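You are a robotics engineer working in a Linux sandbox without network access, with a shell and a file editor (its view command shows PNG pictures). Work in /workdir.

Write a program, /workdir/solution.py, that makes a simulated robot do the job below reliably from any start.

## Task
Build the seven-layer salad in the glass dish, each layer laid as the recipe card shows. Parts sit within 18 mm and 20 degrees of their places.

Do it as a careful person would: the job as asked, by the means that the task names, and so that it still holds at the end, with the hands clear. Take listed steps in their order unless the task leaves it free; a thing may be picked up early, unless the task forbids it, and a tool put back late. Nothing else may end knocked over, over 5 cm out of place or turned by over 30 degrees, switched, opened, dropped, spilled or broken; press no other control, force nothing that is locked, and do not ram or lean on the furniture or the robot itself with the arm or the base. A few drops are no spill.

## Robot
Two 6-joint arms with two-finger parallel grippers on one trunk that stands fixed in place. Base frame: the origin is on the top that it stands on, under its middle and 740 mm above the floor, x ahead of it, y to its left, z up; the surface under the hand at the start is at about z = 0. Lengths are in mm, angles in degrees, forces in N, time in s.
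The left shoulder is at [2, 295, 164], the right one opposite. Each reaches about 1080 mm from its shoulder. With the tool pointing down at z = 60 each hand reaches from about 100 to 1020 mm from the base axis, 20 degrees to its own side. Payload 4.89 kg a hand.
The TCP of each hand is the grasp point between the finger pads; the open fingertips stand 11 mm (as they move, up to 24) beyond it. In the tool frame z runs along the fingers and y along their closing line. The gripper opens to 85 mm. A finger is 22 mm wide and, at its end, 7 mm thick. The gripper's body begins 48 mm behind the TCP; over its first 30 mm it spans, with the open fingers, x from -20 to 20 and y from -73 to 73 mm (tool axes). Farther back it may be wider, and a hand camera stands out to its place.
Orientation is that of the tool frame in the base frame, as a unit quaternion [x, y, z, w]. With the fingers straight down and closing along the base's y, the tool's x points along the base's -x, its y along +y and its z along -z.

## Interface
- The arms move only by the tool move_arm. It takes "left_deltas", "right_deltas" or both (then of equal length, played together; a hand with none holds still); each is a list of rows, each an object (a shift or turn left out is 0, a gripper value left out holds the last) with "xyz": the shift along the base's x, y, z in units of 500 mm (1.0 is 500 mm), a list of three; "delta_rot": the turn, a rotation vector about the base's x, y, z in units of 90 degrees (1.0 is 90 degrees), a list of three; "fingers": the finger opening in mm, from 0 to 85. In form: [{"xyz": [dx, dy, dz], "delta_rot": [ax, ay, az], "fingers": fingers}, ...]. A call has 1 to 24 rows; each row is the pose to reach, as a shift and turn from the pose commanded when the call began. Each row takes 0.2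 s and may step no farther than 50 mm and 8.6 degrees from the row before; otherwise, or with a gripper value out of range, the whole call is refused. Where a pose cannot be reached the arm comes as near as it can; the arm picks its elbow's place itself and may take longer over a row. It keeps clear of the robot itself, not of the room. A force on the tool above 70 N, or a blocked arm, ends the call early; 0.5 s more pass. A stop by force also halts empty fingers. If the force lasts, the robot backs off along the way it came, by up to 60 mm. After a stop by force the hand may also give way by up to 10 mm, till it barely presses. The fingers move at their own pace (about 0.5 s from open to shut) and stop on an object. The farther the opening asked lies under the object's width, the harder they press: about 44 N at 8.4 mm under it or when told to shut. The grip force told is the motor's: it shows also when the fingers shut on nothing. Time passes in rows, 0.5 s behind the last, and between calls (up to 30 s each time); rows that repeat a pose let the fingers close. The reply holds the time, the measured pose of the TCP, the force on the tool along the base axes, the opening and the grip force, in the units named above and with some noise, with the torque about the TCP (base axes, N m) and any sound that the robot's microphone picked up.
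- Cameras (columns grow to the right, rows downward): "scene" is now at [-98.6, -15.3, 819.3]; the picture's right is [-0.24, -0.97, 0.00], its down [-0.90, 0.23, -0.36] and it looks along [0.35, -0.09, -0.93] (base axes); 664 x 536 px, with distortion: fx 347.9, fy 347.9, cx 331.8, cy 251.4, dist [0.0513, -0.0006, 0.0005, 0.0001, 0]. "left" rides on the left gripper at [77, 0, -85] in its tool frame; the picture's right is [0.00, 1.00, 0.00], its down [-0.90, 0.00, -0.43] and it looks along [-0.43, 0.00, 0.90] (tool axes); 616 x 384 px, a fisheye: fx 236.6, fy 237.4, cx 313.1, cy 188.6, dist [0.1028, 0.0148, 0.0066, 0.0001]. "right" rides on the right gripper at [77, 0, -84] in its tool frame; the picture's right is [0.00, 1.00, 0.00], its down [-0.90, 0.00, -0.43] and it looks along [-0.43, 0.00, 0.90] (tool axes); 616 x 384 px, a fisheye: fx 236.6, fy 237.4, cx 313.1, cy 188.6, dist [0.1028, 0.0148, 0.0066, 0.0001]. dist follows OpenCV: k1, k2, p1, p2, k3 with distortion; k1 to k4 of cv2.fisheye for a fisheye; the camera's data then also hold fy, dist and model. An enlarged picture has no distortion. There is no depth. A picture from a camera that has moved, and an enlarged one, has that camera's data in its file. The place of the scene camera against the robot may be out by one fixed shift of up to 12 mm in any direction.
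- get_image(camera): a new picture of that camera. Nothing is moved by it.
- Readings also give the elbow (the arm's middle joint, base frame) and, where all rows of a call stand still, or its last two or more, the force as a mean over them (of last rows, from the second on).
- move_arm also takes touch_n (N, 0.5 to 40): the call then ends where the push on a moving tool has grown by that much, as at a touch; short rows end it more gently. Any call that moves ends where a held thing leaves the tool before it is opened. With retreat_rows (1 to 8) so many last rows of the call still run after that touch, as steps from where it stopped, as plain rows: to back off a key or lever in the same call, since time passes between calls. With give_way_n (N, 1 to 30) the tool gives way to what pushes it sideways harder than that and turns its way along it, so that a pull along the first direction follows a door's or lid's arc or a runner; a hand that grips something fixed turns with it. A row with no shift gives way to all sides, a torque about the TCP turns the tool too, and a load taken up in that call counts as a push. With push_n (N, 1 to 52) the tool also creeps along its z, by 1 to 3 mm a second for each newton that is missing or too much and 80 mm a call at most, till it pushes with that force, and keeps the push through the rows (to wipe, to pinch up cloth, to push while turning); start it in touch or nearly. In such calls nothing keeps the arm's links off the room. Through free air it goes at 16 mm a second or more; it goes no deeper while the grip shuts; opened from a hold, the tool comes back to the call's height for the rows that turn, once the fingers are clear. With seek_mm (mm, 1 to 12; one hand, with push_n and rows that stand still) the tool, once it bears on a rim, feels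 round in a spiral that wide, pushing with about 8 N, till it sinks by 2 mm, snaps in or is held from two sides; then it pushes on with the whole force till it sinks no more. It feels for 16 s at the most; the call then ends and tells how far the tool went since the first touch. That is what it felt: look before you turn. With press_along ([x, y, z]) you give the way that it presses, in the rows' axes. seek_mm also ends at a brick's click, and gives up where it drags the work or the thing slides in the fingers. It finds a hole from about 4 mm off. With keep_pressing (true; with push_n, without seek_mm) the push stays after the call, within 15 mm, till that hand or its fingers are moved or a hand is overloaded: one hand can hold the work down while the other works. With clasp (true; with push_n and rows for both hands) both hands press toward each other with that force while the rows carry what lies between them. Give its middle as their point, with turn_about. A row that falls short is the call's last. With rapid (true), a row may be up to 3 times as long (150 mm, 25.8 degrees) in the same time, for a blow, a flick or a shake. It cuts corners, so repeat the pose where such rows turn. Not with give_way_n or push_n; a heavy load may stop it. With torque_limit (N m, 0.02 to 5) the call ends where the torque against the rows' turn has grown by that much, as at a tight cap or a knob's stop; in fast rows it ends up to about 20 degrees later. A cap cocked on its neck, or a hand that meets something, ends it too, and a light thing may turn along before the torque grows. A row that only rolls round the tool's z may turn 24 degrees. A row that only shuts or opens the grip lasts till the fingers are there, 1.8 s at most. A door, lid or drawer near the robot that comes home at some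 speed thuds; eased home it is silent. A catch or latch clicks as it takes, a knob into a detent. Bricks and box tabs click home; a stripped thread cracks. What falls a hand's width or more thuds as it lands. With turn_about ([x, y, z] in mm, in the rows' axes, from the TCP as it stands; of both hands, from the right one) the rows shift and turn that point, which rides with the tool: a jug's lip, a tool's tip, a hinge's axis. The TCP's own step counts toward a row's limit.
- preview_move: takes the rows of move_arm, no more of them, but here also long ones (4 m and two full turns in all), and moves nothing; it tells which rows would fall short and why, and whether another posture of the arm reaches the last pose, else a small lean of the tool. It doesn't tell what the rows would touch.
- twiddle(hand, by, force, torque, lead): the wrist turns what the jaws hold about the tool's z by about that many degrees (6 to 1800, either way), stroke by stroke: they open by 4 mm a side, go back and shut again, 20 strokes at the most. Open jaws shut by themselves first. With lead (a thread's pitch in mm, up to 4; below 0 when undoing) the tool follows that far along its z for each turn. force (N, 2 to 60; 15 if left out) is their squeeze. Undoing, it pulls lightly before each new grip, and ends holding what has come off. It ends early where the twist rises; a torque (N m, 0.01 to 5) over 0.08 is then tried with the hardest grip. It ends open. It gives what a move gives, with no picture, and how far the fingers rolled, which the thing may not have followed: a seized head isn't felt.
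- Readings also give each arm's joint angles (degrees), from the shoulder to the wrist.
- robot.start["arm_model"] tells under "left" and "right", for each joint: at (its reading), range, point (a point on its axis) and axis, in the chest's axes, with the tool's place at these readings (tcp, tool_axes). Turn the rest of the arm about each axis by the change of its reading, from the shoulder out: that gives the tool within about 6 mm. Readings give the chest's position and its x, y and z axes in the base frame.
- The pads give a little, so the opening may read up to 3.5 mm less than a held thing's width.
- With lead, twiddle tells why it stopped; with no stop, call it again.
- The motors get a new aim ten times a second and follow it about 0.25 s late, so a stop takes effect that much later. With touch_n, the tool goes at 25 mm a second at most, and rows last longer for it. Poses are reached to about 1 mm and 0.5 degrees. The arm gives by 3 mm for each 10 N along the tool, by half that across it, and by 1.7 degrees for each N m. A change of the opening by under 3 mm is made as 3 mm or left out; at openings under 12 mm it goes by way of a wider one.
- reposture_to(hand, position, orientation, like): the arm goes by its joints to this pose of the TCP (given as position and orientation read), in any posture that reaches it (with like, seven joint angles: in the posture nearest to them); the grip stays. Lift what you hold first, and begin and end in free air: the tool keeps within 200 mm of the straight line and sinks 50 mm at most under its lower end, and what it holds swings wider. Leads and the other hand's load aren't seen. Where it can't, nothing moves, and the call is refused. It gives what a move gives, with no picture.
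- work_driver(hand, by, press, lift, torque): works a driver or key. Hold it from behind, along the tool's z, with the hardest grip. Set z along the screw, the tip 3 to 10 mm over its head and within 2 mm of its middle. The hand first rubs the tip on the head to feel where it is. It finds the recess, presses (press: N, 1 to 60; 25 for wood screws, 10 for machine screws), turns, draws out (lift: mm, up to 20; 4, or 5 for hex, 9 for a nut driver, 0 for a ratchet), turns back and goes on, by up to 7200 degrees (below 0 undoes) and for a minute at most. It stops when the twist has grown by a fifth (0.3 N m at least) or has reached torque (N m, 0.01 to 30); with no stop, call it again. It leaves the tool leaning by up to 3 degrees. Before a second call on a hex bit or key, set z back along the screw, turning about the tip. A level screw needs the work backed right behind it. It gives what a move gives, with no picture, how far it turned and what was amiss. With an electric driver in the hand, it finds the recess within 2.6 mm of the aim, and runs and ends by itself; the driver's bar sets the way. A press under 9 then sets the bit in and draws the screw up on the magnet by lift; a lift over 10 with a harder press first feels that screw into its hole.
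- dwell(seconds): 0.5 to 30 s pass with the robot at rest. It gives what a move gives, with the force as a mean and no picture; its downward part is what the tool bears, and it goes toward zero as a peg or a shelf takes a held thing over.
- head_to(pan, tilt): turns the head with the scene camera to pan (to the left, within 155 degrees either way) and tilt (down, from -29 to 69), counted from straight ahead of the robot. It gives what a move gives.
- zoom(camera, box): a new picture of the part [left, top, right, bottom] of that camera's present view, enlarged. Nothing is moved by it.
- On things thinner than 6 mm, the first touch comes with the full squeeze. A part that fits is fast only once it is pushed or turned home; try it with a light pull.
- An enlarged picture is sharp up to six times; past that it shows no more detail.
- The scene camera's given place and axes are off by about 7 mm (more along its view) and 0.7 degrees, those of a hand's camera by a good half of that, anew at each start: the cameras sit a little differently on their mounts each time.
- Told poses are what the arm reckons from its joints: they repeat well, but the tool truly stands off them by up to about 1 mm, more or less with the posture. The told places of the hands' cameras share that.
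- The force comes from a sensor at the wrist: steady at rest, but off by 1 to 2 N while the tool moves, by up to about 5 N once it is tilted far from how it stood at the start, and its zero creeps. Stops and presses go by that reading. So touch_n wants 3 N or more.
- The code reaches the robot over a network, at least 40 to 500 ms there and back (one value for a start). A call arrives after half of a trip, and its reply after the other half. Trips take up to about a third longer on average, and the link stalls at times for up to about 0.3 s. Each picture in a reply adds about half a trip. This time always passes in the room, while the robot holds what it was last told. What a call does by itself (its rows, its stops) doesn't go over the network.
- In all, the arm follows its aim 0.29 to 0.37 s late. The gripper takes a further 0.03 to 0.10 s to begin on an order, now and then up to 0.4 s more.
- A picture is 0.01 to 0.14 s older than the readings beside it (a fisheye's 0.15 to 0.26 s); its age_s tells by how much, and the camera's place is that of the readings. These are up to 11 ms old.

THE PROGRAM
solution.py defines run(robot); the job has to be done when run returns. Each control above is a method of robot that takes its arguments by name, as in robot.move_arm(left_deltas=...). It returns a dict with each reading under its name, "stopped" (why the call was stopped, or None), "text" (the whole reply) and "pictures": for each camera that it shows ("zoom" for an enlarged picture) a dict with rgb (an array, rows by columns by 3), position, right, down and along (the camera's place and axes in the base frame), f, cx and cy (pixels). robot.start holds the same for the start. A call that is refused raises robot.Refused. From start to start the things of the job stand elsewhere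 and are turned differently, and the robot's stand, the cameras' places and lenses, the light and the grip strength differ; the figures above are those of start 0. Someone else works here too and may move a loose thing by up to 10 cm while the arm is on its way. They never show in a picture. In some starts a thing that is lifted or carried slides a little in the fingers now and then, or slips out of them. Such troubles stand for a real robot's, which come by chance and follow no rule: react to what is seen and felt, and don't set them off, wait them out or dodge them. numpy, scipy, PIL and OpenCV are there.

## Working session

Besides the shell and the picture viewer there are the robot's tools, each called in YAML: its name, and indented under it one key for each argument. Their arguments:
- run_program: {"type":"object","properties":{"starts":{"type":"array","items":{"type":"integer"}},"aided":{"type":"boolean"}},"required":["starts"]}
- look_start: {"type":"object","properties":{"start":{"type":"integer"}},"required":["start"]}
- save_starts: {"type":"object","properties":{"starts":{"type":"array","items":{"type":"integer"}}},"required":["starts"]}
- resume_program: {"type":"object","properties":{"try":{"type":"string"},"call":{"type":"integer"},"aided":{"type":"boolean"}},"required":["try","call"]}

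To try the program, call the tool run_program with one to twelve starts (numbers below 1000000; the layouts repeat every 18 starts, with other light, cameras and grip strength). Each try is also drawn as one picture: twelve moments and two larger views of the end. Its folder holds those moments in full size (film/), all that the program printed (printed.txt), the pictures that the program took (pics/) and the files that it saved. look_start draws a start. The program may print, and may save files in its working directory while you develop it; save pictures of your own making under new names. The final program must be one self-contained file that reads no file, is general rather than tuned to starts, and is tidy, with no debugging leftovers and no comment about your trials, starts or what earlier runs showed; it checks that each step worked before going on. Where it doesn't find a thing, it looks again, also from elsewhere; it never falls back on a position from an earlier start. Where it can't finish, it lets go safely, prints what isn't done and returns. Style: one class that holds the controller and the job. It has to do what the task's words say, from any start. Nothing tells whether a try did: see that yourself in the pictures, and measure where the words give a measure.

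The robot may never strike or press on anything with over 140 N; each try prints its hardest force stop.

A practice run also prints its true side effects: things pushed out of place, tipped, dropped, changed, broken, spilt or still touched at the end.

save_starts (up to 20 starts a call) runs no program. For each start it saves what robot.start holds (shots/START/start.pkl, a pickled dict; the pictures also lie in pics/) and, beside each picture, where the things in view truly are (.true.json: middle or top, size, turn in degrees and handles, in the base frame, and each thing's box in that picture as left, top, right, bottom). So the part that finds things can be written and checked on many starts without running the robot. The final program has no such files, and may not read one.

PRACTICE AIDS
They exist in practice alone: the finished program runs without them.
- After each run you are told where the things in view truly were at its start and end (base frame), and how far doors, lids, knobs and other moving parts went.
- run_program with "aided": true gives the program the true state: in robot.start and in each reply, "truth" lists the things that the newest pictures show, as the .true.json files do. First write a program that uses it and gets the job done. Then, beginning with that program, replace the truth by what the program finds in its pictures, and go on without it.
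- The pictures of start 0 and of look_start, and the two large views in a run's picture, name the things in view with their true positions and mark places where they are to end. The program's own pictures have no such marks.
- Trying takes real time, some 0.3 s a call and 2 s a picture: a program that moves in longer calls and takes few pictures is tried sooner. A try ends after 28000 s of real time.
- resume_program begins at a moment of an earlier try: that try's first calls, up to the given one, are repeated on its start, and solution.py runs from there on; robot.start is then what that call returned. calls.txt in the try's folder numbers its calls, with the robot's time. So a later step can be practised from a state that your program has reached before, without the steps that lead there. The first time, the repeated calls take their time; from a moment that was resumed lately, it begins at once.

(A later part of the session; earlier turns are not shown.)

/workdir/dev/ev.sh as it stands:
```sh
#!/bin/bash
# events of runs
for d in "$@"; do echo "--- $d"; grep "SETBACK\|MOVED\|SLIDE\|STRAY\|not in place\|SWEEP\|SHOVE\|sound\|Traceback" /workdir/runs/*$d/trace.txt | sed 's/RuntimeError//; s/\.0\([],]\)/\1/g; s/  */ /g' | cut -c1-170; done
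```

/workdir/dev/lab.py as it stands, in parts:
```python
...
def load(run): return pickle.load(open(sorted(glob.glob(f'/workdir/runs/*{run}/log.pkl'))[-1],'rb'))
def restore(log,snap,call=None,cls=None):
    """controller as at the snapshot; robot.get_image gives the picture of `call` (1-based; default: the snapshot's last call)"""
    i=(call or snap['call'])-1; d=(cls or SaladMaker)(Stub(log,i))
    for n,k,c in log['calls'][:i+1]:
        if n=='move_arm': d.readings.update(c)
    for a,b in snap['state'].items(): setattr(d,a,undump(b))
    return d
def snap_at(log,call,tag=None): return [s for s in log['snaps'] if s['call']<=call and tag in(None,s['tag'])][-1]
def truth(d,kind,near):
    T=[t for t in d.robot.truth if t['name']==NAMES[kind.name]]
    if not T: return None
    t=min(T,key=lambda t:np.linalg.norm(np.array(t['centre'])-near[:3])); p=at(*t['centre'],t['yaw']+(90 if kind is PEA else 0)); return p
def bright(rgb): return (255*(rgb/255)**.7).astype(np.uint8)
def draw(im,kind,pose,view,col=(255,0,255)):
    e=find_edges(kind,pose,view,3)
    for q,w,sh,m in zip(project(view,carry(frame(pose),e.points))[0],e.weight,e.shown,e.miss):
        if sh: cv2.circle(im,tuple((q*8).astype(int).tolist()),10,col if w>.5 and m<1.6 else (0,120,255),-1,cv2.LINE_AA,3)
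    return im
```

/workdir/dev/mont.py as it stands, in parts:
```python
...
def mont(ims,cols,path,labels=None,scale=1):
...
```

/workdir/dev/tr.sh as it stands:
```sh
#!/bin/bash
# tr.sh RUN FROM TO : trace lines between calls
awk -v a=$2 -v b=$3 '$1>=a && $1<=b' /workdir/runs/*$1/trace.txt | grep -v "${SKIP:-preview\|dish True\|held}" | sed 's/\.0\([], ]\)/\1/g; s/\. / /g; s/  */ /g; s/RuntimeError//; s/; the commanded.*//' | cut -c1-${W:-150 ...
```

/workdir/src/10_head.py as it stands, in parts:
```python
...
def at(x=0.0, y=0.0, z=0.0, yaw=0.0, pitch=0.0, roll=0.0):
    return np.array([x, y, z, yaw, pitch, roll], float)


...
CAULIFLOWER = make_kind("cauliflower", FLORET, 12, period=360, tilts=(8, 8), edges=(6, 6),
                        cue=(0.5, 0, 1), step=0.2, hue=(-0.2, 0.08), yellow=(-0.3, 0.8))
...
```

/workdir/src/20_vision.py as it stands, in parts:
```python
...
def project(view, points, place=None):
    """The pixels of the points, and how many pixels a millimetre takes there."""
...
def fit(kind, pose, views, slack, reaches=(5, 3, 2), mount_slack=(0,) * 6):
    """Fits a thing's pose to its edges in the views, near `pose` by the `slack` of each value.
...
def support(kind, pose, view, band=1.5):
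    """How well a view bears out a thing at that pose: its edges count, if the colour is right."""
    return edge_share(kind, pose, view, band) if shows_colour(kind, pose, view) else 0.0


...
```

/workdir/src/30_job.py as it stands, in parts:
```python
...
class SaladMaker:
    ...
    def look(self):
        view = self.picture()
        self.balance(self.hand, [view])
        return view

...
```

run_program:
  starts: [1061,1044,1045,1046,1047,1048,1049,1050,1051,1052,1053,1054]
  aided: true

```text
start 1061: the program ran to its end; ended at 953 s after 935 calls; force stops 0; side effects: none; picture: runs/024_start1061/film.png
truly, at the start (base frame, mm): glass dish middle [281.0, 115.0, 40.0], turned -90.0 degrees; iceberg slab middle [411.0, 480.0, 22.0], turned 64.0 degrees; cauliflower slice middle [354.0, 280.0, 18.0], turned -106.0 degrees; cauliflower slice middle [237.0, 289.0, 18.0], turned 164.0 degrees; onion slice middle [395.0, -91.0, 17.0], turned -95.0 degrees; onion slice middle [311.0, -97.0, 17.0], turned 63.0 degrees; celery stick middle [323.0, 418.0, 18.0], turned -88.0 degrees; celery stick middle [253.0, 409.0, 18.0], turned -91.0 degrees; pea pod middle [251.0, -157.0, 18.0], turned -101.0 degrees; pea pod middle [248.0, -297.0, 18.0], turned -37.0 degrees; pea pod middle [320.0, -15.0, 6.0], turned -94.0 degrees; cheddar slice middle [437.0, -236.0, 15.0], turned -13.0 degrees; bacon rasher middle [324.0, -223.0, 16.0], turned -94.0 degrees; bacon rasher middle [182.0, 474.0, 4.0], turned 94.0 degrees; recipe card middle [595.0, 89.0, 133.0], turned -90.0 degrees; prep board middle [317.0, 369.0, 6.0], turned -87.0 degrees
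truly, at the end (base frame, mm): glass dish middle [281.0, 115.0, 40.0], turned -90.0 degrees; iceberg slab middle [281.0, 115.0, 16.0], turned 90.0 degrees; cauliflower slice middle [281.0, 150.0, 32.0], turned -91.0 degrees; cauliflower slice middle [278.0, 79.0, 32.0], turned -46.0 degrees; celery stick middle [263.0, 114.0, 53.0], turned -90.0 degrees; celery stick middle [299.0, 114.0, 53.0], turned -91.0 degrees; pea pod middle [281.0, 71.0, 64.0], turned -92.0 degrees; pea pod middle [280.0, 114.0, 64.0], turned -90.0 degrees; pea pod middle [282.0, 155.0, 64.0], turned -90.0 degrees; cheddar slice middle [283.0, 104.0, 74.0], turned -93.0 degrees; bacon rasher middle [265.0, 106.0, 82.0], turned -93.0 degrees; bacon rasher middle [298.0, 116.0, 82.0], turned 90.0 degrees
Setback: the right hand has no free grip on the bacon.

start 1044: the program ran to its end; ended at 527 s after 452 calls; force stops 0; side effects: none; picture: runs/024_start1044/film.png
truly, at the start (base frame, mm): glass dish middle [295.0, -99.0, 40.0], turned 160.0 degrees; iceberg slab middle [421.0, 281.0, 22.0], turned -70.0 degrees; cauliflower slice middle [370.0, 51.0, 18.0], turned 67.0 degrees; cauliflower slice middle [271.0, 55.0, 18.0], turned -111.0 degrees; onion slice middle [422.0, -232.0, 17.0], turned 1.0 degrees; onion slice middle [261.0, -249.0, 17.0], turned 60.0 degrees; celery stick middle [315.0, 192.0, 18.0], turned -91.0 degrees; celery stick middle [274.0, 277.0, 18.0], turned -89.0 degrees; pea pod middle [401.0, -441.0, 18.0], turned 177.0 degrees; pea pod middle [236.0, -374.0, 18.0], turned -58.0 degrees; pea pod middle [244.0, -458.0, 18.0], turned -80.0 degrees; cheddar slice middle [416.0, -329.0, 16.0], turned 160.0 degrees; bacon rasher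 middle [323.0, -410.0, 16.0], turned -89.0 degrees; bacon rasher middle [167.0, 154.0, 12.0], turned -172.0 degrees; recipe card middle [587.0, -51.0, 133.0], turned -94.0 degrees; prep board middle [319.0, 168.0, 6.0], turned -90.0 degrees
truly, at the end (base frame, mm): glass dish middle [295.0, -99.0, 40.0], turned 160.0 degrees; iceberg slab middle [297.0, -100.0, 16.0], turned -20.0 degrees; cauliflower slice middle [263.0, -87.0, 32.0], turned -21.0 degrees; onion slice middle [329.0, -110.0, 42.0], turned 20.0 degrees; onion slice middle [262.0, -86.0, 42.0], turned 60.0 degrees; celery stick middle [290.0, -116.0, 53.0], turned -20.0 degrees; celery stick middle [301.0, -82.0, 53.0], turned -20.0 degrees; pea pod middle [257.0, -85.0, 64.0], turned -20.0 degrees; pea pod middle [336.0, -113.0, 64.0], turned -20.0 degrees; pea pod middle [296.0, -99.0, 64.0], turned -19.0 degrees; cheddar slice middle [295.0, -97.0, 74.0], turned 161.0 degrees; bacon rasher middle [301.0, -81.0, 82.0], turned -20.0 degrees; bacon rasher middle [290.0, -117.0, 82.0], turned 160.0 degrees
Setback: the cauliflower is no longer where it was seen.

start 1045: the program ran to its end; ended at 546 s after 447 calls; force stops 0; side effects: none; picture: runs/024_start1045/film.png
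truly, at the start (base frame, mm): glass dish middle [230.0, 125.0, 40.0], turned -29.0 degrees; iceberg slab middle [405.0, 488.0, 21.0], turned 85.0 degrees; cauliflower slice middle [368.0, 291.0, 18.0], turned -98.0 degrees; cauliflower slice middle [303.0, 387.0, 18.0], turned 90.0 degrees; onion slice middle [395.0, -123.0, 17.0], turned -36.0 degrees; onion slice middle [264.0, -47.0, 17.0], turned -106.0 degrees; celery stick middle [306.0, 507.0, 18.0], turned -84.0 degrees; celery stick middle [242.0, 453.0, 18.0], turned -84.0 degrees; pea pod middle [299.0, -116.0, 18.0], turned -73.0 degrees; pea pod middle [243.0, -146.0, 18.0], turned -179.0 degrees; pea pod middle [245.0, -248.0, 18.0], turned -80.0 degrees; cheddar slice middle [359.0, -227.0, 16.0], turned -171.0 degrees; bacon rasher middle [318.0, -302.0, 12.0], turned 172.0 degrees; bacon rasher middle [162.0, 287.0, 13.0], turned 5.0 degrees; recipe card middle [569.0, 130.0, 133.0], turned -96.0 degrees; prep board middle [291.0, 416.0, 6.0], turned -85.0 degrees
truly, at the end (base frame, mm): glass dish middle [230.0, 125.0, 40.0], turned -29.0 degrees; iceberg slab middle [230.0, 126.0, 16.0], turned 151.0 degrees; cauliflower slice middle [199.0, 143.0, 32.0], turned -31.0 degrees; cauliflower slice middle [263.0, 107.0, 32.0], turned -30.0 degrees; onion slice middle [199.0, 142.0, 42.0], turned -135.0 degrees; celery stick middle [222.0, 110.0, 53.0], turned -29.0 degrees; celery stick middle [238.0, 140.0, 53.0], turned -29.0 degrees; pea pod middle [193.0, 145.0, 64.0], turned -29.0 degrees; pea pod middle [267.0, 104.0, 64.0], turned -29.0 degrees; pea pod middle [230.0, 126.0, 64.0], turned -29.0 degrees; cheddar slice middle [230.0, 125.0, 74.0], turned 151.0 degrees; bacon rasher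 middle [222.0, 109.0, 82.0], turned 151.0 degrees; bacon rasher middle [228.0, 146.0, 82.0], turned -29.0 degrees

start 1046: the program ran to its end; ended at 649 s after 499 calls; force stops 0; side effects: none; picture: runs/024_start1046/film.png
truly, at the start (base frame, mm): glass dish middle [342.0, 22.0, 40.0], turned -177.0 degrees; iceberg slab middle [431.0, 341.0, 22.0], turned 51.0 degrees; cauliflower slice middle [383.0, 153.0, 18.0], turned -34.0 degrees; cauliflower slice middle [246.0, 135.0, 18.0], turned 13.0 degrees; onion slice middle [402.0, -127.0, 17.0], turned -160.0 degrees; onion slice middle [309.0, -136.0, 17.0], turned -21.0 degrees; celery stick middle [324.0, 314.0, 18.0], turned -90.0 degrees; celery stick middle [269.0, 306.0, 18.0], turned -88.0 degrees; pea pod middle [238.0, -250.0, 18.0], turned -92.0 degrees; pea pod middle [242.0, -304.0, 18.0], turned -84.0 degrees; pea pod middle [246.0, -358.0, 18.0], turned -76.0 degrees; cheddar slice middle [432.0, -281.0, 15.0], turned -76.0 degrees; bacon rasher middle [332.0, -403.0, 15.0], turned -87.0 degrees; bacon rasher middle [101.0, 133.0, 4.0], turned -149.0 degrees; recipe card middle [587.0, -10.0, 133.0], turned -90.0 degrees; prep board middle [312.0, -259.0, 6.0], turned -86.0 degrees
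truly, at the end (base frame, mm): glass dish middle [342.0, 23.0, 40.0], turned -177.0 degrees; iceberg slab middle [342.0, 25.0, 16.0], turned 2.0 degrees; cauliflower slice middle [306.0, 21.0, 32.0], turned 2.0 degrees; cauliflower slice middle [377.0, 25.0, 32.0], turned 4.0 degrees; onion slice middle [306.0, 21.0, 42.0], turned -18.0 degrees; celery stick middle [343.0, 4.0, 53.0], turned -176.0 degrees; celery stick middle [342.0, 40.0, 53.0], turned -177.0 degrees; pea pod middle [299.0, 20.0, 64.0], turned 4.0 degrees; pea pod middle [384.0, 24.0, 64.0], turned 3.0 degrees; pea pod middle [341.0, 23.0, 64.0], turned 4.0 degrees; cheddar slice middle [343.0, 24.0, 74.0], turned 3.0 degrees; bacon rasher middle [341.0, 41.0, 82.0], turned -176.0 degrees; bacon rasher middle [343.0, 5.0, 82.0], turned -177.0 degrees
Setback: the celery is no longer where it was seen.
Setback: the cheddar slipped out.

start 1047: the program ran to its end; ended at 580 s after 479 calls; force stops 0; side effects: none; picture: runs/024_start1047/film.png
truly, at the start (base frame, mm): glass dish middle [289.0, 5.0, 40.0], turned -90.0 degrees; iceberg slab middle [437.0, 331.0, 22.0], turned -32.0 degrees; cauliflower slice middle [384.0, 150.0, 18.0], turned 159.0 degrees; cauliflower slice middle [289.0, 153.0, 18.0], turned -161.0 degrees; onion slice middle [441.0, -191.0, 14.0], turned -78.0 degrees; onion slice middle [330.0, -154.0, 17.0], turned 65.0 degrees; celery stick middle [328.0, 318.0, 18.0], turned -91.0 degrees; celery stick middle [273.0, 312.0, 18.0], turned -89.0 degrees; pea pod middle [226.0, -389.0, 18.0], turned 71.0 degrees; pea pod middle [245.0, -297.0, 18.0], turned -89.0 degrees; pea pod middle [270.0, -219.0, 18.0], turned -3.0 degrees;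 cheddar slice middle [437.0, -322.0, 15.0], turned -112.0 degrees; bacon rasher middle [324.0, -304.0, 16.0], turned -90.0 degrees; bacon rasher middle [89.0, 158.0, 4.0], turned 105.0 degrees; recipe card middle [593.0, -11.0, 133.0], turned -92.0 degrees; prep board middle [319.0, 270.0, 6.0], turned -90.0 degrees
truly, at the end (base frame, mm): glass dish middle [289.0, 4.0, 40.0], turned -90.0 degrees; iceberg slab middle [289.0, 4.0, 16.0], turned -91.0 degrees; cauliflower slice middle [289.0, 38.0, 32.0], turned -93.0 degrees; cauliflower slice middle [289.0, -32.0, 32.0], turned -90.0 degrees; celery stick middle [271.0, 4.0, 53.0], turned -90.0 degrees; celery stick middle [308.0, 5.0, 53.0], turned -90.0 degrees; pea pod middle [290.0, 7.0, 64.0], turned -90.0 degrees; pea pod middle [289.0, -34.0, 64.0], turned -90.0 degrees; pea pod middle [288.0, 51.0, 64.0], turned -90.0 degrees; cheddar slice middle [289.0, 5.0, 74.0], turned -89.0 degrees; bacon rasher middle [306.0, 5.0, 82.0], turned -91.0 degrees; bacon rasher middle [271.0, -51.0, 83.0], turned 90.0 degrees
Setback: the cheddar slipped out.
Setback: the two views of the cheddar do not agree.

start 1048: the program ran to its end; ended at 799 s after 504 calls; force stops 0; side effects: none; picture: runs/024_start1048/film.png
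truly, at the start (base frame, mm): glass dish middle [174.0, -84.0, 40.0], turned 1.0 degrees; iceberg slab middle [355.0, 306.0, 21.0], turned 147.0 degrees; cauliflower slice middle [313.0, 80.0, 18.0], turned 156.0 degrees; cauliflower slice middle [198.0, 82.0, 18.0], turned -52.0 degrees; onion slice middle [373.0, -252.0, 17.0], turned -122.0 degrees; onion slice middle [247.0, -214.0, 13.0], turned -18.0 degrees; celery stick middle [253.0, 235.0, 18.0], turned -81.0 degrees; celery stick middle [200.0, 220.0, 18.0], turned -79.0 degrees; pea pod middle [191.0, -349.0, 18.0], turned -97.0 degrees; pea pod middle [218.0, -429.0, 18.0], turned 20.0 degrees; pea pod middle [238.0, -504.0, 18.0], turned 63.0 degrees; cheddar slice middle [352.0, -377.0, 16.0], turned -118.0 degrees; bacon rasher middle [269.0, -410.0, 16.0], turned -90.0 degrees; bacon rasher middle [76.0, 209.0, 4.0], turned 110.0 degrees; recipe card middle [537.0, -70.0, 133.0], turned -86.0 degrees; prep board middle [252.0, 187.0, 6.0], turned -80.0 degrees
truly, at the end (base frame, mm): glass dish middle [174.0, -84.0, 40.0], turned 1.0 degrees; iceberg slab middle [174.0, -84.0, 16.0], turned -179.0 degrees; cauliflower slice middle [139.0, -85.0, 32.0], turned -1.0 degrees; cauliflower slice middle [210.0, -83.0, 32.0], turned 0.0 degrees; onion slice middle [138.0, -85.0, 42.0], turned 23.0 degrees; celery stick middle [173.0, -65.0, 53.0], turned 1.0 degrees; celery stick middle [174.0, -102.0, 53.0], turned 2.0 degrees; pea pod middle [132.0, -86.0, 64.0], turned 2.0 degrees; pea pod middle [216.0, -83.0, 64.0], turned 2.0 degrees; pea pod middle [173.0, -84.0, 64.0], turned 2.0 degrees; cheddar slice middle [175.0, -83.0, 74.0], turned -178.0 degrees; bacon rasher middle [172.0, -66.0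, 82.0], turned -178.0 degrees; bacon rasher middle [175.0, -102.0, 82.0], turned -179.0 degrees
Setback: the celery slipped out.

start 1049: the program ran to its end; ended at 576 s after 467 calls; force stops 0; side effects: none; picture: runs/024_start1049/film.png
truly, at the start (base frame, mm): glass dish middle [292.0, -61.0, 40.0], turned 15.0 degrees; iceberg slab middle [438.0, 307.0, 22.0], turned 82.0 degrees; cauliflower slice middle [429.0, 73.0, 18.0], turned 50.0 degrees; cauliflower slice middle [241.0, 93.0, 18.0], turned -104.0 degrees; onion slice middle [402.0, -239.0, 17.0], turned -67.0 degrees; onion slice middle [266.0, -278.0, 17.0], turned 141.0 degrees; celery stick middle [351.0, 118.0, 18.0], turned -94.0 degrees; celery stick middle [266.0, 229.0, 18.0], turned 75.0 degrees; pea pod middle [256.0, -345.0, 18.0], turned -102.0 degrees; pea pod middle [416.0, -378.0, 18.0], turned 15.0 degrees; pea pod middle [262.0, -483.0, 18.0], turned -8.0 degrees; cheddar slice middle [419.0, -490.0, 16.0], turned 145.0 degrees; bacon rasher middle [329.0, -411.0, 16.0], turned -95.0 degrees; bacon rasher middle [49.0, 250.0, 4.0], turned -52.0 degrees; recipe card middle [594.0, -39.0, 133.0], turned -92.0 degrees; prep board middle [327.0, 184.0, 6.0], turned -91.0 degrees
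truly, at the end (base frame, mm): glass dish middle [292.0, -61.0, 40.0], turned 15.0 degrees; iceberg slab middle [292.0, -61.0, 16.0], turned 15.0 degrees; cauliflower slice middle [258.0, -71.0, 32.0], turned 14.0 degrees; cauliflower slice middle [328.0, -52.0, 32.0], turned 14.0 degrees; onion slice middle [260.0, -69.0, 42.0], turned -32.0 degrees; onion slice middle [326.0, -53.0, 42.0], turned 156.0 degrees; celery stick middle [286.0, -44.0, 53.0], turned -165.0 degrees; celery stick middle [296.0, -79.0, 53.0], turned 15.0 degrees; pea pod middle [332.0, -51.0, 64.0], turned 16.0 degrees; pea pod middle [251.0, -74.0, 64.0], turned 15.0 degrees; pea pod middle [291.0, -61.0, 64.0], turned 16.0 degrees; cheddar slice middle [291.0, -60.0, 74.0], turned -165.0 degrees; bacon rasher middle [288.0, -44.0, 82.0], turned -165.0 degrees; bacon rasher middle [296.0, -79.0, 82.0], turned 15.0 degrees
Setback: the cauliflower slipped out.

start 1050: the program ran to its end; ended at 809 s after 483 calls; force stops 0; side effects: none; picture: runs/024_start1050/film.png
truly, at the start (base frame, mm): glass dish middle [234.0, -50.0, 40.0], turned -97.0 degrees; iceberg slab middle [354.0, 334.0, 22.0], turned -99.0 degrees; cauliflower slice middle [348.0, 199.0, 18.0], turned 170.0 degrees; cauliflower slice middle [202.0, 158.0, 18.0], turned -134.0 degrees; onion slice middle [374.0, -225.0, 17.0], turned 128.0 degrees; onion slice middle [177.0, -251.0, 17.0], turned -56.0 degrees; celery stick middle [283.0, 287.0, 18.0], turned -100.0 degrees; celery stick middle [189.0, 296.0, 18.0], turned -133.0 degrees; pea pod middle [372.0, -295.0, 18.0], turned -96.0 degrees; pea pod middle [243.0, -450.0, 18.0], turned 82.0 degrees; cheddar slice middle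 [373.0, -410.0, 16.0], turned 78.0 degrees; bacon rasher middle [287.0, -272.0, 16.0], turned 88.0 degrees; bacon rasher middle [80.0, 142.0, 10.0], turned -171.0 degrees; recipe card middle [539.0, -17.0, 133.0], turned -90.0 degrees; prep board middle [267.0, 241.0, 6.0], turned -99.0 degrees; prep board middle [271.0, -310.0, 6.0], turned -89.0 degrees
truly, at the end (base frame, mm): glass dish middle [234.0, -50.0, 40.0], turned -97.0 degrees; iceberg slab middle [234.0, -50.0, 16.0], turned -97.0 degrees; cauliflower slice middle [238.0, -17.0, 32.0], turned -100.0 degrees; cauliflower slice middle [229.0, -87.0, 32.0], turned -98.0 degrees; celery stick middle [251.0, -52.0, 53.0], turned -97.0 degrees; celery stick middle [217.0, -49.0, 53.0], turned -97.0 degrees; cheddar slice middle [230.0, -50.0, 74.0], turned 83.0 degrees; bacon rasher middle [251.0, -52.0, 82.0], turned 83.0 degrees; bacon rasher middle [216.0, -47.0, 82.0], turned -97.0 degrees
Setback: the cheddar slipped out.
Setback: the cheddar slipped out.

start 1051: the program ran to its end; ended at 560 s after 462 calls; force stops 0; side effects: salad bacon1 broken; picture: runs/024_start1051/film.png
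truly, at the start (base frame, mm): glass dish middle [259.0, -26.0, 40.0], turned -10.0 degrees; iceberg slab middle [427.0, 229.0, 22.0], turned -67.0 degrees; cauliflower slice middle [414.0, 93.0, 18.0], turned 77.0 degrees; cauliflower slice middle [285.0, 136.0, 18.0], turned 10.0 degrees; onion slice middle [399.0, -187.0, 17.0], turned 141.0 degrees; onion slice middle [225.0, -207.0, 17.0], turned 97.0 degrees; celery stick middle [338.0, 257.0, 18.0], turned -91.0 degrees; celery stick middle [270.0, 333.0, 18.0], turned -107.0 degrees; pea pod middle [246.0, -296.0, 18.0], turned -96.0 degrees; pea pod middle [263.0, -347.0, 18.0], turned -76.0 degrees; pea pod middle [322.0, -231.0, 18.0], turned 179.0 degrees; cheddar slice middle [399.0, -355.0, 16.0], turned -91.0 degrees; bacon rasher middle [272.0, -460.0, 12.0], turned 7.0 degrees; bacon rasher middle [177.0, 287.0, 11.0], turned 45.0 degrees; recipe card middle [594.0, -45.0, 133.0], turned -90.0 degrees; prep board middle [319.0, -310.0, 6.0], turned -90.0 degrees
truly, at the end (base frame, mm): glass dish middle [259.0, -26.0, 40.0], turned -10.0 degrees; iceberg slab middle [260.0, -26.0, 16.0], turned -9.0 degrees; cauliflower slice middle [294.0, -33.0, 32.0], turned -11.0 degrees; cauliflower slice middle [223.0, -20.0, 32.0], turned -11.0 degrees; onion slice middle [294.0, -32.0, 42.0], turned 131.0 degrees; onion slice middle [223.0, -20.0, 42.0], turned 87.0 degrees; celery stick middle [255.0, -44.0, 53.0], turned -10.0 degrees; celery stick middle [254.0, -7.0, 53.0], turned 170.0 degrees; pea pod middle [300.0, -33.0, 64.0], turned -10.0 degrees; pea pod middle [258.0, -27.0, 64.0], turned -10.0 degrees; cheddar slice middle [259.0, -25.0, 74.0], turned -12.0 degrees; bacon rasher middle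 [260.0, -8.0, 82.0], turned -10.0 degrees; bacon rasher middle [255.0, -44.0, 82.0], turned -11.0 degrees
Setback: the left hand has no free grip on the bacon.

start 1052: the program ran to its end; ended at 578 s after 441 calls; force stops 0; side effects: none; picture: runs/024_start1052/film.png
truly, at the start (base frame, mm): glass dish middle [261.0, 15.0, 40.0], turned -160.0 degrees; iceberg slab middle [409.0, 354.0, 22.0], turned -109.0 degrees; cauliflower slice middle [421.0, 138.0, 18.0], turned 78.0 degrees; cauliflower slice middle [264.0, 154.0, 18.0], turned -97.0 degrees; onion slice middle [425.0, -132.0, 17.0], turned 32.0 degrees; onion slice middle [272.0, -112.0, 14.0], turned 93.0 degrees; celery stick middle [328.0, 318.0, 18.0], turned -91.0 degrees; celery stick middle [272.0, 419.0, 17.0], turned -80.0 degrees; pea pod middle [327.0, -197.0, 18.0], turned 55.0 degrees; pea pod middle [246.0, -300.0, 18.0], turned -88.0 degrees; pea pod middle [237.0, -370.0, 18.0], turned 110.0 degrees; cheddar slice middle [436.0, -323.0, 16.0], turned 28.0 degrees; bacon rasher middle [325.0, -305.0, 16.0], turned -89.0 degrees; bacon rasher middle [131.0, 202.0, 4.0], turned -150.0 degrees; recipe card middle [590.0, 39.0, 133.0], turned -93.0 degrees; prep board middle [319.0, 270.0, 6.0], turned -90.0 degrees
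truly, at the end (base frame, mm): glass dish middle [261.0, 15.0, 40.0], turned -160.0 degrees; iceberg slab middle [260.0, 15.0, 16.0], turned -160.0 degrees; cauliflower slice middle [293.0, 28.0, 32.0], turned 19.0 degrees; cauliflower slice middle [227.0, 3.0, 32.0], turned 19.0 degrees; onion slice middle [294.0, 28.0, 42.0], turned 52.0 degrees; onion slice middle [227.0, 3.0, 42.0], turned 83.0 degrees; celery stick middle [266.0, -2.0, 53.0], turned -160.0 degrees; celery stick middle [254.0, 33.0, 53.0], turned -160.0 degrees; pea pod middle [222.0, 2.0, 64.0], turned 20.0 degrees; pea pod middle [299.0, 29.0, 64.0], turned 20.0 degrees; pea pod middle [262.0, 14.0, 64.0], turned 20.0 degrees; cheddar slice middle [258.0, 13.0, 74.0], turned 20.0 degrees; bacon rasher middle [252.0, 32.0, 82.0], turned -160.0 degrees; bacon rasher middle [267.0, -2.0, 82.0], turned -160.0 degrees

start 1053: the program ran to its end; ended at 560 s after 490 calls; force stops 0; side effects: none; picture: runs/024_start1053/film.png
truly, at the start (base frame, mm): glass dish middle [200.0, 17.0, 40.0], turned -3.0 degrees; iceberg slab middle [386.0, 435.0, 22.0], turned 21.0 degrees; cauliflower slice middle [339.0, 280.0, 18.0], turned -114.0 degrees; cauliflower slice middle [395.0, 178.0, 15.0], turned -9.0 degrees; onion slice middle [305.0, -114.0, 17.0], turned 22.0 degrees; onion slice middle [211.0, -115.0, 17.0], turned 123.0 degrees; celery stick middle [278.0, 368.0, 18.0], turned -91.0 degrees; celery stick middle [223.0, 362.0, 18.0], turned -89.0 degrees; pea pod middle [199.0, -223.0, 18.0], turned -91.0 degrees; pea pod middle [203.0, -277.0, 18.0], turned -83.0 degrees; pea pod middle [212.0, -351.0, 18.0], turned 34.0 degrees; cheddar slice middle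 [387.0, -341.0, 16.0], turned 35.0 degrees; bacon rasher middle [282.0, -276.0, 16.0], turned -84.0 degrees; bacon rasher middle [5.0, 193.0, 4.0], turned -103.0 degrees; recipe card middle [558.0, 99.0, 133.0], turned -90.0 degrees; prep board middle [273.0, -232.0, 6.0], turned -85.0 degrees
truly, at the end (base frame, mm): glass dish middle [200.0, 17.0, 40.0], turned -3.0 degrees; iceberg slab middle [202.0, 17.0, 16.0], turned -3.0 degrees; cauliflower slice middle [164.0, 19.0, 32.0], turned -4.0 degrees; cauliflower slice middle [238.0, 15.0, 32.0], turned -5.0 degrees; onion slice middle [165.0, 20.0, 42.0], turned 18.0 degrees; onion slice middle [235.0, 9.0, 42.0], turned 122.0 degrees; celery stick middle [202.0, 36.0, 53.0], turned -4.0 degrees; celery stick middle [200.0, 0.0, 53.0], turned -4.0 degrees; pea pod middle [158.0, 20.0, 64.0], turned -3.0 degrees; pea pod middle [241.0, 15.0, 64.0], turned -3.0 degrees; pea pod middle [200.0, 17.0, 64.0], turned -3.0 degrees; cheddar slice middle [200.0, 18.0, 74.0], turned -4.0 degrees; bacon rasher middle [202.0, 36.0, 82.0], turned -4.0 degrees; bacon rasher middle [198.0, 0.0, 82.0], turned 177.0 degrees
Setback: the lettuce slipped out.
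Setback: the lettuce is no longer where it was seen.
Setback: the lettuce is no longer where it was seen.
Setback: the onion slipped out.

start 1054: the program ran to its end; ended at 508 s after 442 calls; force stops 0; side effects: none; picture: runs/024_start1054/film.png
truly, at the start (base frame, mm): glass dish middle [293.0, 21.0, 40.0], turned -92.0 degrees; iceberg slab middle [428.0, 328.0, 22.0], turned 175.0 degrees; cauliflower slice middle [385.0, 178.0, 18.0], turned -70.0 degrees; cauliflower slice middle [303.0, 184.0, 18.0], turned -86.0 degrees; onion slice middle [347.0, -176.0, 17.0], turned -4.0 degrees; onion slice middle [398.0, -256.0, 17.0], turned 23.0 degrees; celery stick middle [328.0, 318.0, 18.0], turned -91.0 degrees; celery stick middle [273.0, 312.0, 18.0], turned -89.0 degrees; pea pod middle [276.0, -187.0, 18.0], turned 5.0 degrees; pea pod middle [239.0, -295.0, 18.0], turned -87.0 degrees; pea pod middle [263.0, -363.0, 18.0], turned 173.0 degrees; cheddar slice middle [399.0, -395.0, 16.0], turned -67.0 degrees; bacon rasher middle [319.0, -299.0, 16.0], turned -88.0 degrees; bacon rasher middle [164.0, 134.0, 4.0], turned -100.0 degrees; recipe card middle [549.0, -62.0, 133.0], turned -89.0 degrees; prep board middle [312.0, -254.0, 6.0], turned -89.0 degrees
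truly, at the end (base frame, mm): glass dish middle [294.0, 21.0, 40.0], turned -92.0 degrees; iceberg slab middle [294.0, 20.0, 16.0], turned 88.0 degrees; cauliflower slice middle [293.0, -19.0, 32.0], turned -93.0 degrees; cauliflower slice middle [295.0, 53.0, 32.0], turned -93.0 degrees; onion slice middle [295.0, 61.0, 42.0], turned -6.0 degrees; onion slice middle [293.0, -11.0, 42.0], turned 61.0 degrees; celery stick middle [276.0, 24.0, 53.0], turned -92.0 degrees; celery stick middle [312.0, 20.0, 53.0], turned -93.0 degrees; pea pod middle [295.0, 61.0, 64.0], turned -92.0 degrees; pea pod middle [293.0, -21.0, 64.0], turned -92.0 degrees; pea pod middle [295.0, 21.0, 64.0], turned -92.0 degrees; cheddar slice middle [294.0, 22.0, 74.0], turned -93.0 degrees; bacon rasher middle [312.0, 20.0, 82.0], turned -93.0 degrees; bacon rasher middle [276.0, 22.0, 82.0], turned -93.0 degrees
```

```bash
cd /workdir/dev; ./ev.sh 024_start1061 024_start1045 024_start1047 024_start1051; W=170 ./tr.sh 024_start1061 60 150 | grep -A12 "cauli" | head -40
```

```text
--- 024_start1061
 137 212 not in place [32.5 -2.6 5.3] ERR [-0.5 2.3 9.5] yaw -39.4 tilt 22/0
 137 212 STRAY at [277.5 82.3 41.5 -85.4 15.5 16.2] ERR [-0.5 2.3 9.5] yaw -39.4 tilt 22/0
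 240 357 not in place [-21.6 -17.2 0.5] ERR [0.5 0.2 0. ] yaw 0.5 tilt 0/0
 240 357 STRAY at [263.5 115.2 53. -89.5 0. -0. ] ERR [0.5 0.2 0. ] yaw 0.5 tilt 0/0
 250 375 not in place [-21. -17.6 -0.2] ERR [ 0. -0.4 0. ] yaw -0.2 tilt 0/0
 320 479 MOVED pea pod [320, -15, 5] -94.0 0 -> [343, -3, 5] -94.0 0 tcp [320.2 -16.2 34.6] -> [344.9 -4.1 34.5]
 322 481 SHOVE True pea pod [320. -16.4 5.5 -4.6] by [25.3 12. 0. 0. ] ERR [ 2.2 -1.4 -0.5] yaw -0.6 tilt 0/0
 468 694 SLIDE bacon rasher [ -0.5 -0.2 -21.5] -> [ -0.7 0.1 -24.5] tilt 0 w 19.1 tcp [279.8 77.3 185.5]
 789 719 SHOVE False bacon [182.6 474.9 4. -86.7] by [0. 0. 0. 0.] ERR [0.6 0.9 0. ] yaw -0.7 tilt 0/0
 837 719 SETBACK ('the right hand has no free grip on the bacon')
 888 889 MOVED bacon rasher [183, 474, 4] 94.0 0 -> [177, 539, 4] 94.0 0 tcp [188.3 473.6 32.2] -> [182.5 553.1 31.7]
 890 891 SHOVE True bacon [183.9 473.4 4. -85.7] by [-6. 79.8 0. 0. ] ERR [ 1.9 14.1 0. ] yaw 0.3 tilt 0/0
 923 932 MOVED cheddar slice [281, 114, 74] -91.0 0 -> [282, 105, 75] -92.0 3 tcp [298.9 120.1 167.2] -> [299.3 120.6 116.6]
 923 932 MOVED bacon rasher [263, 115, 82] -90.0 0 -> [264, 106, 83] -91.0 3 tcp [298.9 120.1 167.2] -> [299.3 120.6 116.6]
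--- 024_start1045
--- 024_start1047
 159 208 SLIDE onion slice [ 0.8 0.2 -18.8] -> [ 2.4 -0.7 -22. ] tilt 20 w 53.2 tcp [ 447.2 -190.2 135.2]
 367 452 SLIDE cheddar slice [ -1.2 -0.6 -19.1] -> [ -89.1 -49.3 -135. ] tilt 35 w 48.8 tcp [259.7 -38.7 185.5]
 369 453 SETBACK ('the cheddar slipped out')
 372 455 STRAY at [258.8 -39.1 63. 85.3 0. 0. ] ERR [-36.2 95.9 12. ] yaw 5.3 tilt 0/35
 382 471 SETBACK ('the two views of the cheddar do not agree')
 421 511 MOVED bacon rasher [89, 158, 4] 105.0 0 -> [95, 103, 4] 105.0 0 tcp [ 89.6 158.7 71. ] -> [ 88.9 158.4 37.6]
 423 515 MOVED bacon rasher [95, 103, 4] 105.0 0 -> [103, 105, 4] 105.0 0 tcp [ 89.2 159. 26. ] -> [ 89.1 159. 26.2]
--- 024_start1051
 418 504 SHOVE False bacon [ 273.7 -459. 12. 6.7] by [0. 0. 0. 0.] ERR [ 1.7 1. -0. ] yaw -0.3 tilt 27/26
 418 504 SETBACK ('the left hand has no free grip on the bacon')
 453 550 not in place [-0.9 18.7 -0.2] ERR [0.7 0.7 2.9] yaw -0.2 tilt 24/0
 453 550 STRAY at [260.7 -7.3 84.9 -10.2 1.2 -24.4] ERR [0.7 0.7 2.9] yaw -0.2 tilt 24/0
 60 96 == cauliflower left [ 387.9 284.1 15 -106.8 1.9 1 ]
 66 102 inspect True at [ 354.4 280 18 -105.6 0 -0 ] ERR [0.4 0 0 ] yaw 0.4 tilt 0/0
 67 102 plan4 [ 354.4 280 35.8 -105.6 0 0 ] hold [ 0 0 -17.8 0 0 0 ] open 74 0.0s
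 72 112 fingers 48.0-> 51.5 16.9 [-0.8, -0.3, 3.1] z 36.3
 85 130 fingers 59.5-> 59.7 0.1 [0.3, -0.1, 0] z 58.6
 90 136 laid [-33.2 -0 -0.5] ERR [-0.1 0.6 0 ] yaw 0.7 tilt 0/0
 106 163 calib right [ 5.3 -2.6 4 -0 -0.3 0.3] shift [ 15.5 -14.4] white [ 9.2 -25.9 0 ] at [280.8 114.3 40 -90.5 0 0 ] ERR [-0.2 -0.7 0 ] yaw -0.5 tilt 0/0
 106 163 == cauliflower right [233.8 286.7 13.3 120.3 -7.4 5.3]
 112 170 inspect True at [235.8 289.3 15.8 121.4 3.3 5 ] ERR [-1.2 0.3 -2.2] yaw -42.6 tilt 6/0
 113 170 plan4 [ 236.5 290.8 32.4 -148.9 -5 3.3] hold [ 0 0 -16.7 -90 0 0 ] open 80 0.1s
 118 182 fingers 53.4-> 56.9 11.9 [-0.6, -1.4, 5.9] z 34.0
 132 207 fingers 64.9-> 65.1 0.1 [0, -0.8, 1] z 58.5
 137 212 laid [-36.1 0.6 -0.1] ERR [0.5 0.8 0 ] yaw 0.3 tilt 0/0
 137 212 not in place [32.5 -2.6 5.3] ERR [-0.5 2.3 9.5] yaw -39.4 tilt 22/0
 137 212 STRAY at [277.5 82.3 41.5 -85.4 15.5 16.2] ERR [-0.5 2.3 9.5] yaw -39.4 tilt 22/0
 141 225 == cauliflower left [277.5 82.3 41.5 -85.4 15.5 16.2]
 147 230 inspect True at [278.2 79.2 32 -91.8 0 -0 ] ERR [ 0.2 -0.8 0 ] yaw -45.8 tilt 0/0
 147 230 laid [35.6 -1.9 -1.1] ERR [ 0.2 -0.8 0 ] yaw -45.8 tilt 0/0
 147 230 == onion left [338.1 -98.1 13.5 0 2.4 0.4]
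```

```bash
cd /workdir/dev; cat > e_cauli.py <<'E'
from lab import *
log=load('024_start1061'); ims=[]
for call,guess,tag in ((109,at(235.8,289.3,15.8,121.4,3.3,5),'inspect'),(112,at(235.8,289.3,15.8,121.4,3.3,5),'inspect'),(137,at(278.2,79.2,32,-91.8),None),(147,at(278.2,79.2,32,-91.8),None)):
    while log['calls'][call-1][0]!='get_image': call-=1
    d=restore(log,snap_at(log,call),call); v=d.look(); t=truth(d,CAULIFLOWER,guess)
    t=fit(CAULIFLOWER,t,[v],at(2,2,0,3))
    im=bright(d.robot.rgb); c=project(v,t[:3])[0].astype(int)
    for p in (guess,t):
        i2=draw(im.copy(),CAULIFLOWER,p,v); ims.append(cv2.resize(i2[max(0,c[1]-60):c[1]+60,c[0]-60:c[0]+60],(300,300),interpolation=cv2.INTER_CUBIC))
        print(call,p,[round(support(CAULIFLOWER,p,v,b),2) for b in (0.7,1,1.5)])
mont(ims,4,'/workdir/tmp/a.png',['']*8)
E
python3 e_cauli.py
```

```text
109 [235.8 289.3  15.8 121.4   3.3   5. ] [0.4, 0.5, 0.63]
109 [236.9 289.2  18.  164.1   0.    0. ] [0.85, 0.91, 0.93]
112 [235.8 289.3  15.8 121.4   3.3   5. ] [0.42, 0.51, 0.59]
112 [237.3 288.9  18.  163.8   0.    0. ] [0.86, 0.93, 0.97]
137 [278.2  79.2  32.  -91.8   0.    0. ] [0.28, 0.36, 0.5]
137 [278.2  79.9  32.  -45.8   0.    0. ] [0.84, 0.93, 0.98]
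147 [278.2  79.2  32.  -91.8   0.    0. ] [0.23, 0.35, 0.48]
147 [278.3  79.5  32.  -45.3   0.    0. ] [0.72, 0.79, 0.84]
```

View /workdir/tmp/a.png

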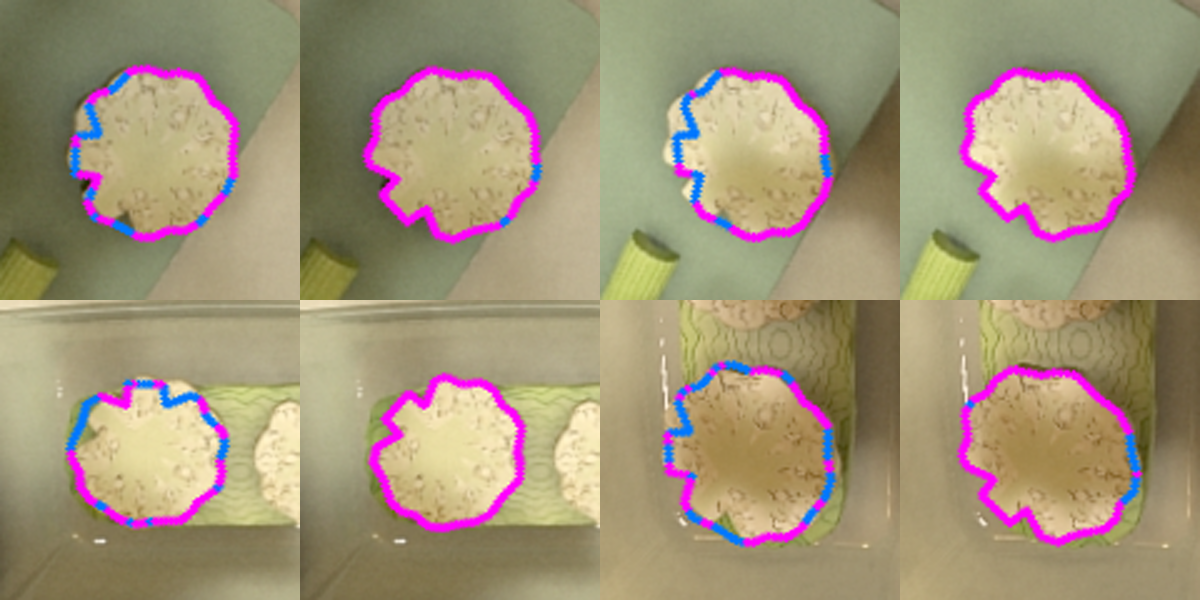

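```bash
cd /workdir/dev; SKIP="preview\|dish True" W=170 ./tr.sh 024_start1047 410 480; SKIP="preview\|dish True" W=170 ./tr.sh 024_start1051 380 480; SKIP="preview\|dish True" W=170 ./tr.sh 024_start1045 385 480;
```

```text
 412 502 laid [-4.5 -0.1 0.6] ERR [-0.1 1.1 0 ] yaw -0.1 tilt 0/0
 412 502 == bacon left [ 88.4 157.5 13 -75.5 -0.9 -2.6]
 418 507 inspect True at [ 88.9 158.8 4 -75.1 0 -0 ] ERR [-0.1 0.8 0 ] yaw -0.1 tilt 0/0
 419 507 plan4 [ 88.9 158.8 25.9 -75.1 0 0 ] hold [ 0 0 -21.9 -0 0 0 ] open 40 0.1s
 421 511 MOVED bacon rasher [89, 158, 4] 105 0 -> [95, 103, 4] 105 0 tcp [ 89.6 158.7 71 ] -> [ 88.9 158.4 37.6]
 423 515 MOVED bacon rasher [95, 103, 4] 105 0 -> [103, 105, 4] 105 0 tcp [ 89.2 159 26 ] -> [ 89.1 159 26.2]
 424 515 fingers 16.5-> 20 12.9 [0, -0.1, 0.8] z 26.2
 427 518 held [ 0 0 -21.9 -0 0 0 ] sup 0.30 w 20 f 12.5 ERR [-14.2 53.9 -0.1] yaw -0.2 tilt 0/0
 431 520 held [ 0 0 -21.9 -0 0 0 ] sup 0.24 w 19.6 f 13.3 ERR [-0.5 56.2 0.5] yaw -0.4 tilt 0/0
 435 525 held [ 0 0 -21.9 -0 0 0 ] sup 0.54 w 19.6 f 12.6 ERR [-0.7 56.3 0.1] yaw 0.2 tilt 0/0
 437 529 fingers 25.5-> 25.2 0.1 [-0.1, 0.1, 1.1] z 104.8
 442 533 laid [ 2.4 -18.2 -0.6] ERR [-0.2 54 -1 ] yaw -0.4 tilt 0/1
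 446 543 == bacon right [ 324.9 -303.6 16 -89.3 0 -0 ]
 452 548 inspect True at [ 323.8 -302.3 16 -89.9 0 -0 ] ERR [-0.2 0.7 0 ] yaw 0.1 tilt 0/0
 453 548 plan4 [ 323.8 -302.3 37.9 90.1 0 0 ] hold [ 0 -0 -21.9 -180 0 0 ] open 41 0.1s
 458 555 fingers 16.5-> 19.6 12.7 [-0.2, 0.8, 3] z 38.5
 461 558 held [ 0 -0 -21.9 -180 0 0 ] sup 0.67 w 19.6 f 12.9 ERR [-0.5 1.3 -0 ] yaw -0 tilt 0/1
 465 561 held [ 0 -0 -21.9 -180 0 0 ] sup 0.61 w 19.6 f 12.3 ERR [-0.5 0.3 0.1] yaw 0.2 tilt 0/1
 469 566 held [ 0 -0 -21.9 -180 0 0 ] sup 0.62 w 19.6 f 12.1 ERR [-0 0.5 0.5] yaw -0.4 tilt 0/0
 471 569 fingers 25.5-> 25.2 0 [-0.1, 0.9, 0.1] z 105.0
 476 573 laid [ 2.9 -18 -0.3] ERR [-36 -2 0.] yaw 0.5 tilt 0/0
 476 573 laid [-0.6 17.3 -0.6] ERR [-0.7 1.4 0 ] yaw 0.2 tilt 0/0
 384 458 inspect True at [176.4 288.2 11 44.8 -6.5 -0.8] ERR [-0.6 1.2 -0 ] yaw -0.2 tilt 7/8
 385 458 plan4 [ 174.4 286.7 32.8 -135.2 6.5 0.8] hold [ 0 -0 -21.9 -180 0 -0 ] open 41 0.1s
 390 466 fingers 16.5-> 19.6 16.6 [-0.4, 0.2, 1] z 32.5
 393 469 held [ 0 -0 -21.9 -180 0 -0 ] sup 0.71 w 19.6 f 16.7 ERR [-0.5 -0.4 0.3] yaw 0 tilt 6/6
 397 471 held [ 0 -0 -21.9 -180 0 -0 ] sup 0.55 w 19.6 f 16.2 ERR [-0.7 0 -0.8] yaw 0.1 tilt 0/2
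 401 476 held [ 0 -0 -21.9 -180 0 -0 ] sup 0.67 w 19.6 f 16.4 ERR [-0.3 0.4 -0.2] yaw -0.3 tilt 0/2
 403 480 fingers 25.5-> 26 0.1 [0.1, -0.3, 0.6] z 105.3
 408 484 laid [ -0.3 -18 -0.1] ERR [-1 -0.2 0 ] yaw -0 tilt 0/0
 412 496 == bacon left [ 272.4 -457.7 13 6.1 -3.1 22.3]
 418 504 inspect True at [ 273.7 -459 12 6.7 -3.2 27.3] ERR [ 1.7 1 -0 ] yaw -0.3 tilt 27/26
 418 504 plan4 none 0.3s
 418 504 SHOVE False bacon [ 273.7 -459 12 6.7] by [0 0 0 0.] ERR [ 1.7 1 -0 ] yaw -0.3 tilt 27/26
 418 504 plan1.5 none 0.3s
 418 504 plan0 none 0.3s
 418 504 SETBACK ('the left hand has no free grip on the bacon')
 422 517 == bacon right [ 273.7 -459 12 6.7 -3.2 27.3]
 428 522 inspect True at [ 272.8 -458.8 11.7 6.6 -3 26.9] ERR [ 0.8 1.2 -0.3] yaw -0.4 tilt 27/26
 429 522 plan4 [ 272.9 -470.1 33.9 6.6 -3 26.9] hold [ 0 0 -24.9 -0 0 -0 ] open 32 0.1s
 434 531 fingers 16.5-> 19.6 15.4 [-0.9, 0, -0.2] z 33.9
 437 534 held [ 0 0 -24.9 -0 0 -0 ] sup 0.41 w 19.6 f 15.1 ERR [-0.1 -0.1 -0.8] yaw 0.8 tilt 27/27
 442 537 held [ 0 0 -24.9 -0 0 -0 ] sup 0.38 w 17.7 f 4 ERR [ 1.8 -0.3 0.3] yaw 0.8 tilt 0/11
 446 542 held [ 0 0 -24.9 -0 0 -0 ] sup 0.31 w 17.7 f 5.1 ERR [ 1.7 -0.2 0.1] yaw 0.4 tilt 0/12
 448 546 fingers 25.5-> 25.2 0.1 [0.2, -0.8, 1.1] z 107.9
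 453 550 laid [ -0.2 -17.9 -1.1] ERR [-0 0.5 0 ] yaw -0.1 tilt 0/0
 453 550 not in place [-0.9 18.7 -0.2] ERR [0.7 0.7 2.9] yaw -0.2 tilt 24/0
 453 550 STRAY at [260.7 -7.3 84.9 -10.2 1.2 -24.4] ERR [0.7 0.7 2.9] yaw -0.2 tilt 24/0
 453 550 == bacon right [260.7 -7.3 84.9 -10.2 1.2 -24.4]
 459 554 inspect True at [260 -6 82 -9.8 0 -0 ] ERR [-0 2 0.] yaw 0.2 tilt 0/0
 459 554 laid [-1.9 19.9 0.2] ERR [-0 2 0.] yaw 0.2 tilt 0/0
 390 482 inspect True at [ 317.8 -303 12.3 -6.9 3.4 26.4] ERR [-0.2 0 0.3] yaw 1.1 tilt 27/27
 391 482 plan4 [ 317.8 -313.4 33.2 -6.9 3.4 26.4] hold [ -0 0 -23.4 -0 0 -0 ] open 32 0.1s
 396 490 fingers 16.5-> 20 9.7 [1.2, 0.8, -1.5] z 33.4
 399 493 held [ -0 0 -23.4 -0 0 -0 ] sup 0.73 w 20 f 9.6 ERR [ 0.5 0.2 -0 ] yaw -0.6 tilt 27/27
 403 496 held [ -0 0 -23.4 -0 0 -0 ] sup 0.73 w 20 f 9.2 ERR [ 0.3 -0.2 -0.1] yaw 0.2 tilt 0/1
 407 501 held [ -0 0 -23.4 -0 0 -0 ] sup 0.76 w 20 f 9.3 ERR [ 0.3 -0.5 0.4] yaw -0.3 tilt 0/1
 409 505 fingers 25.5-> 25.6 0.1 [0.7, 0.8, 0.2] z 106.5
 414 509 laid [ 0.9 -18.5 0.4] ERR [-0.2 -1.2 0 ] yaw 0.2 tilt 0/0
 414 509 == bacon right [166.8 287.6 13 5.2 -6 1.4]
 420 514 inspect True at [173.4 287.2 14 5.4 -9.1 0.6] ERR [11.4 0.2 1 ] yaw 0.4 tilt 9/8
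 421 514 plan4 [170 286.6 35.6 5.4 -9.1 0.6] hold [ -0 0 -21.9 0 0 0 ] open 40 0.1s
 426 521 fingers 16.5-> 20 9.3 [0.2, 0.2, 0.2] z 35.3
 429 524 held [ -0 0 -21.9 0 0 0 ] sup 0.57 w 20 f 9.3 ERR [12.6 1.4 1.8] yaw -0.3 tilt 9/8
 433 527 held [ -0 0 -21.9 0 0 0 ] sup 0.54 w 20 f 8.5 ERR [11 -5.9 -0.1] yaw -0.3 tilt 0/2
 437 531 held [ -0 0 -21.9 0 0 0 ] sup 0.61 w 20 f 9 ERR [10.7 -6 -0.9] yaw -0.2 tilt 0/2
 439 535 fingers 25.5-> 25.6 0.1 [0.4, 0.2, 0.2] z 104.6
 444 539 laid [ 0.8 -18.5 0.4] ERR [ 0.2 -1.4 0 ] yaw 0.3 tilt 0/0
 444 539 laid [-12.1 17.4 0.5] ERR [ 0.4 -0.8 0 ] yaw 0.3 tilt 0/0
```

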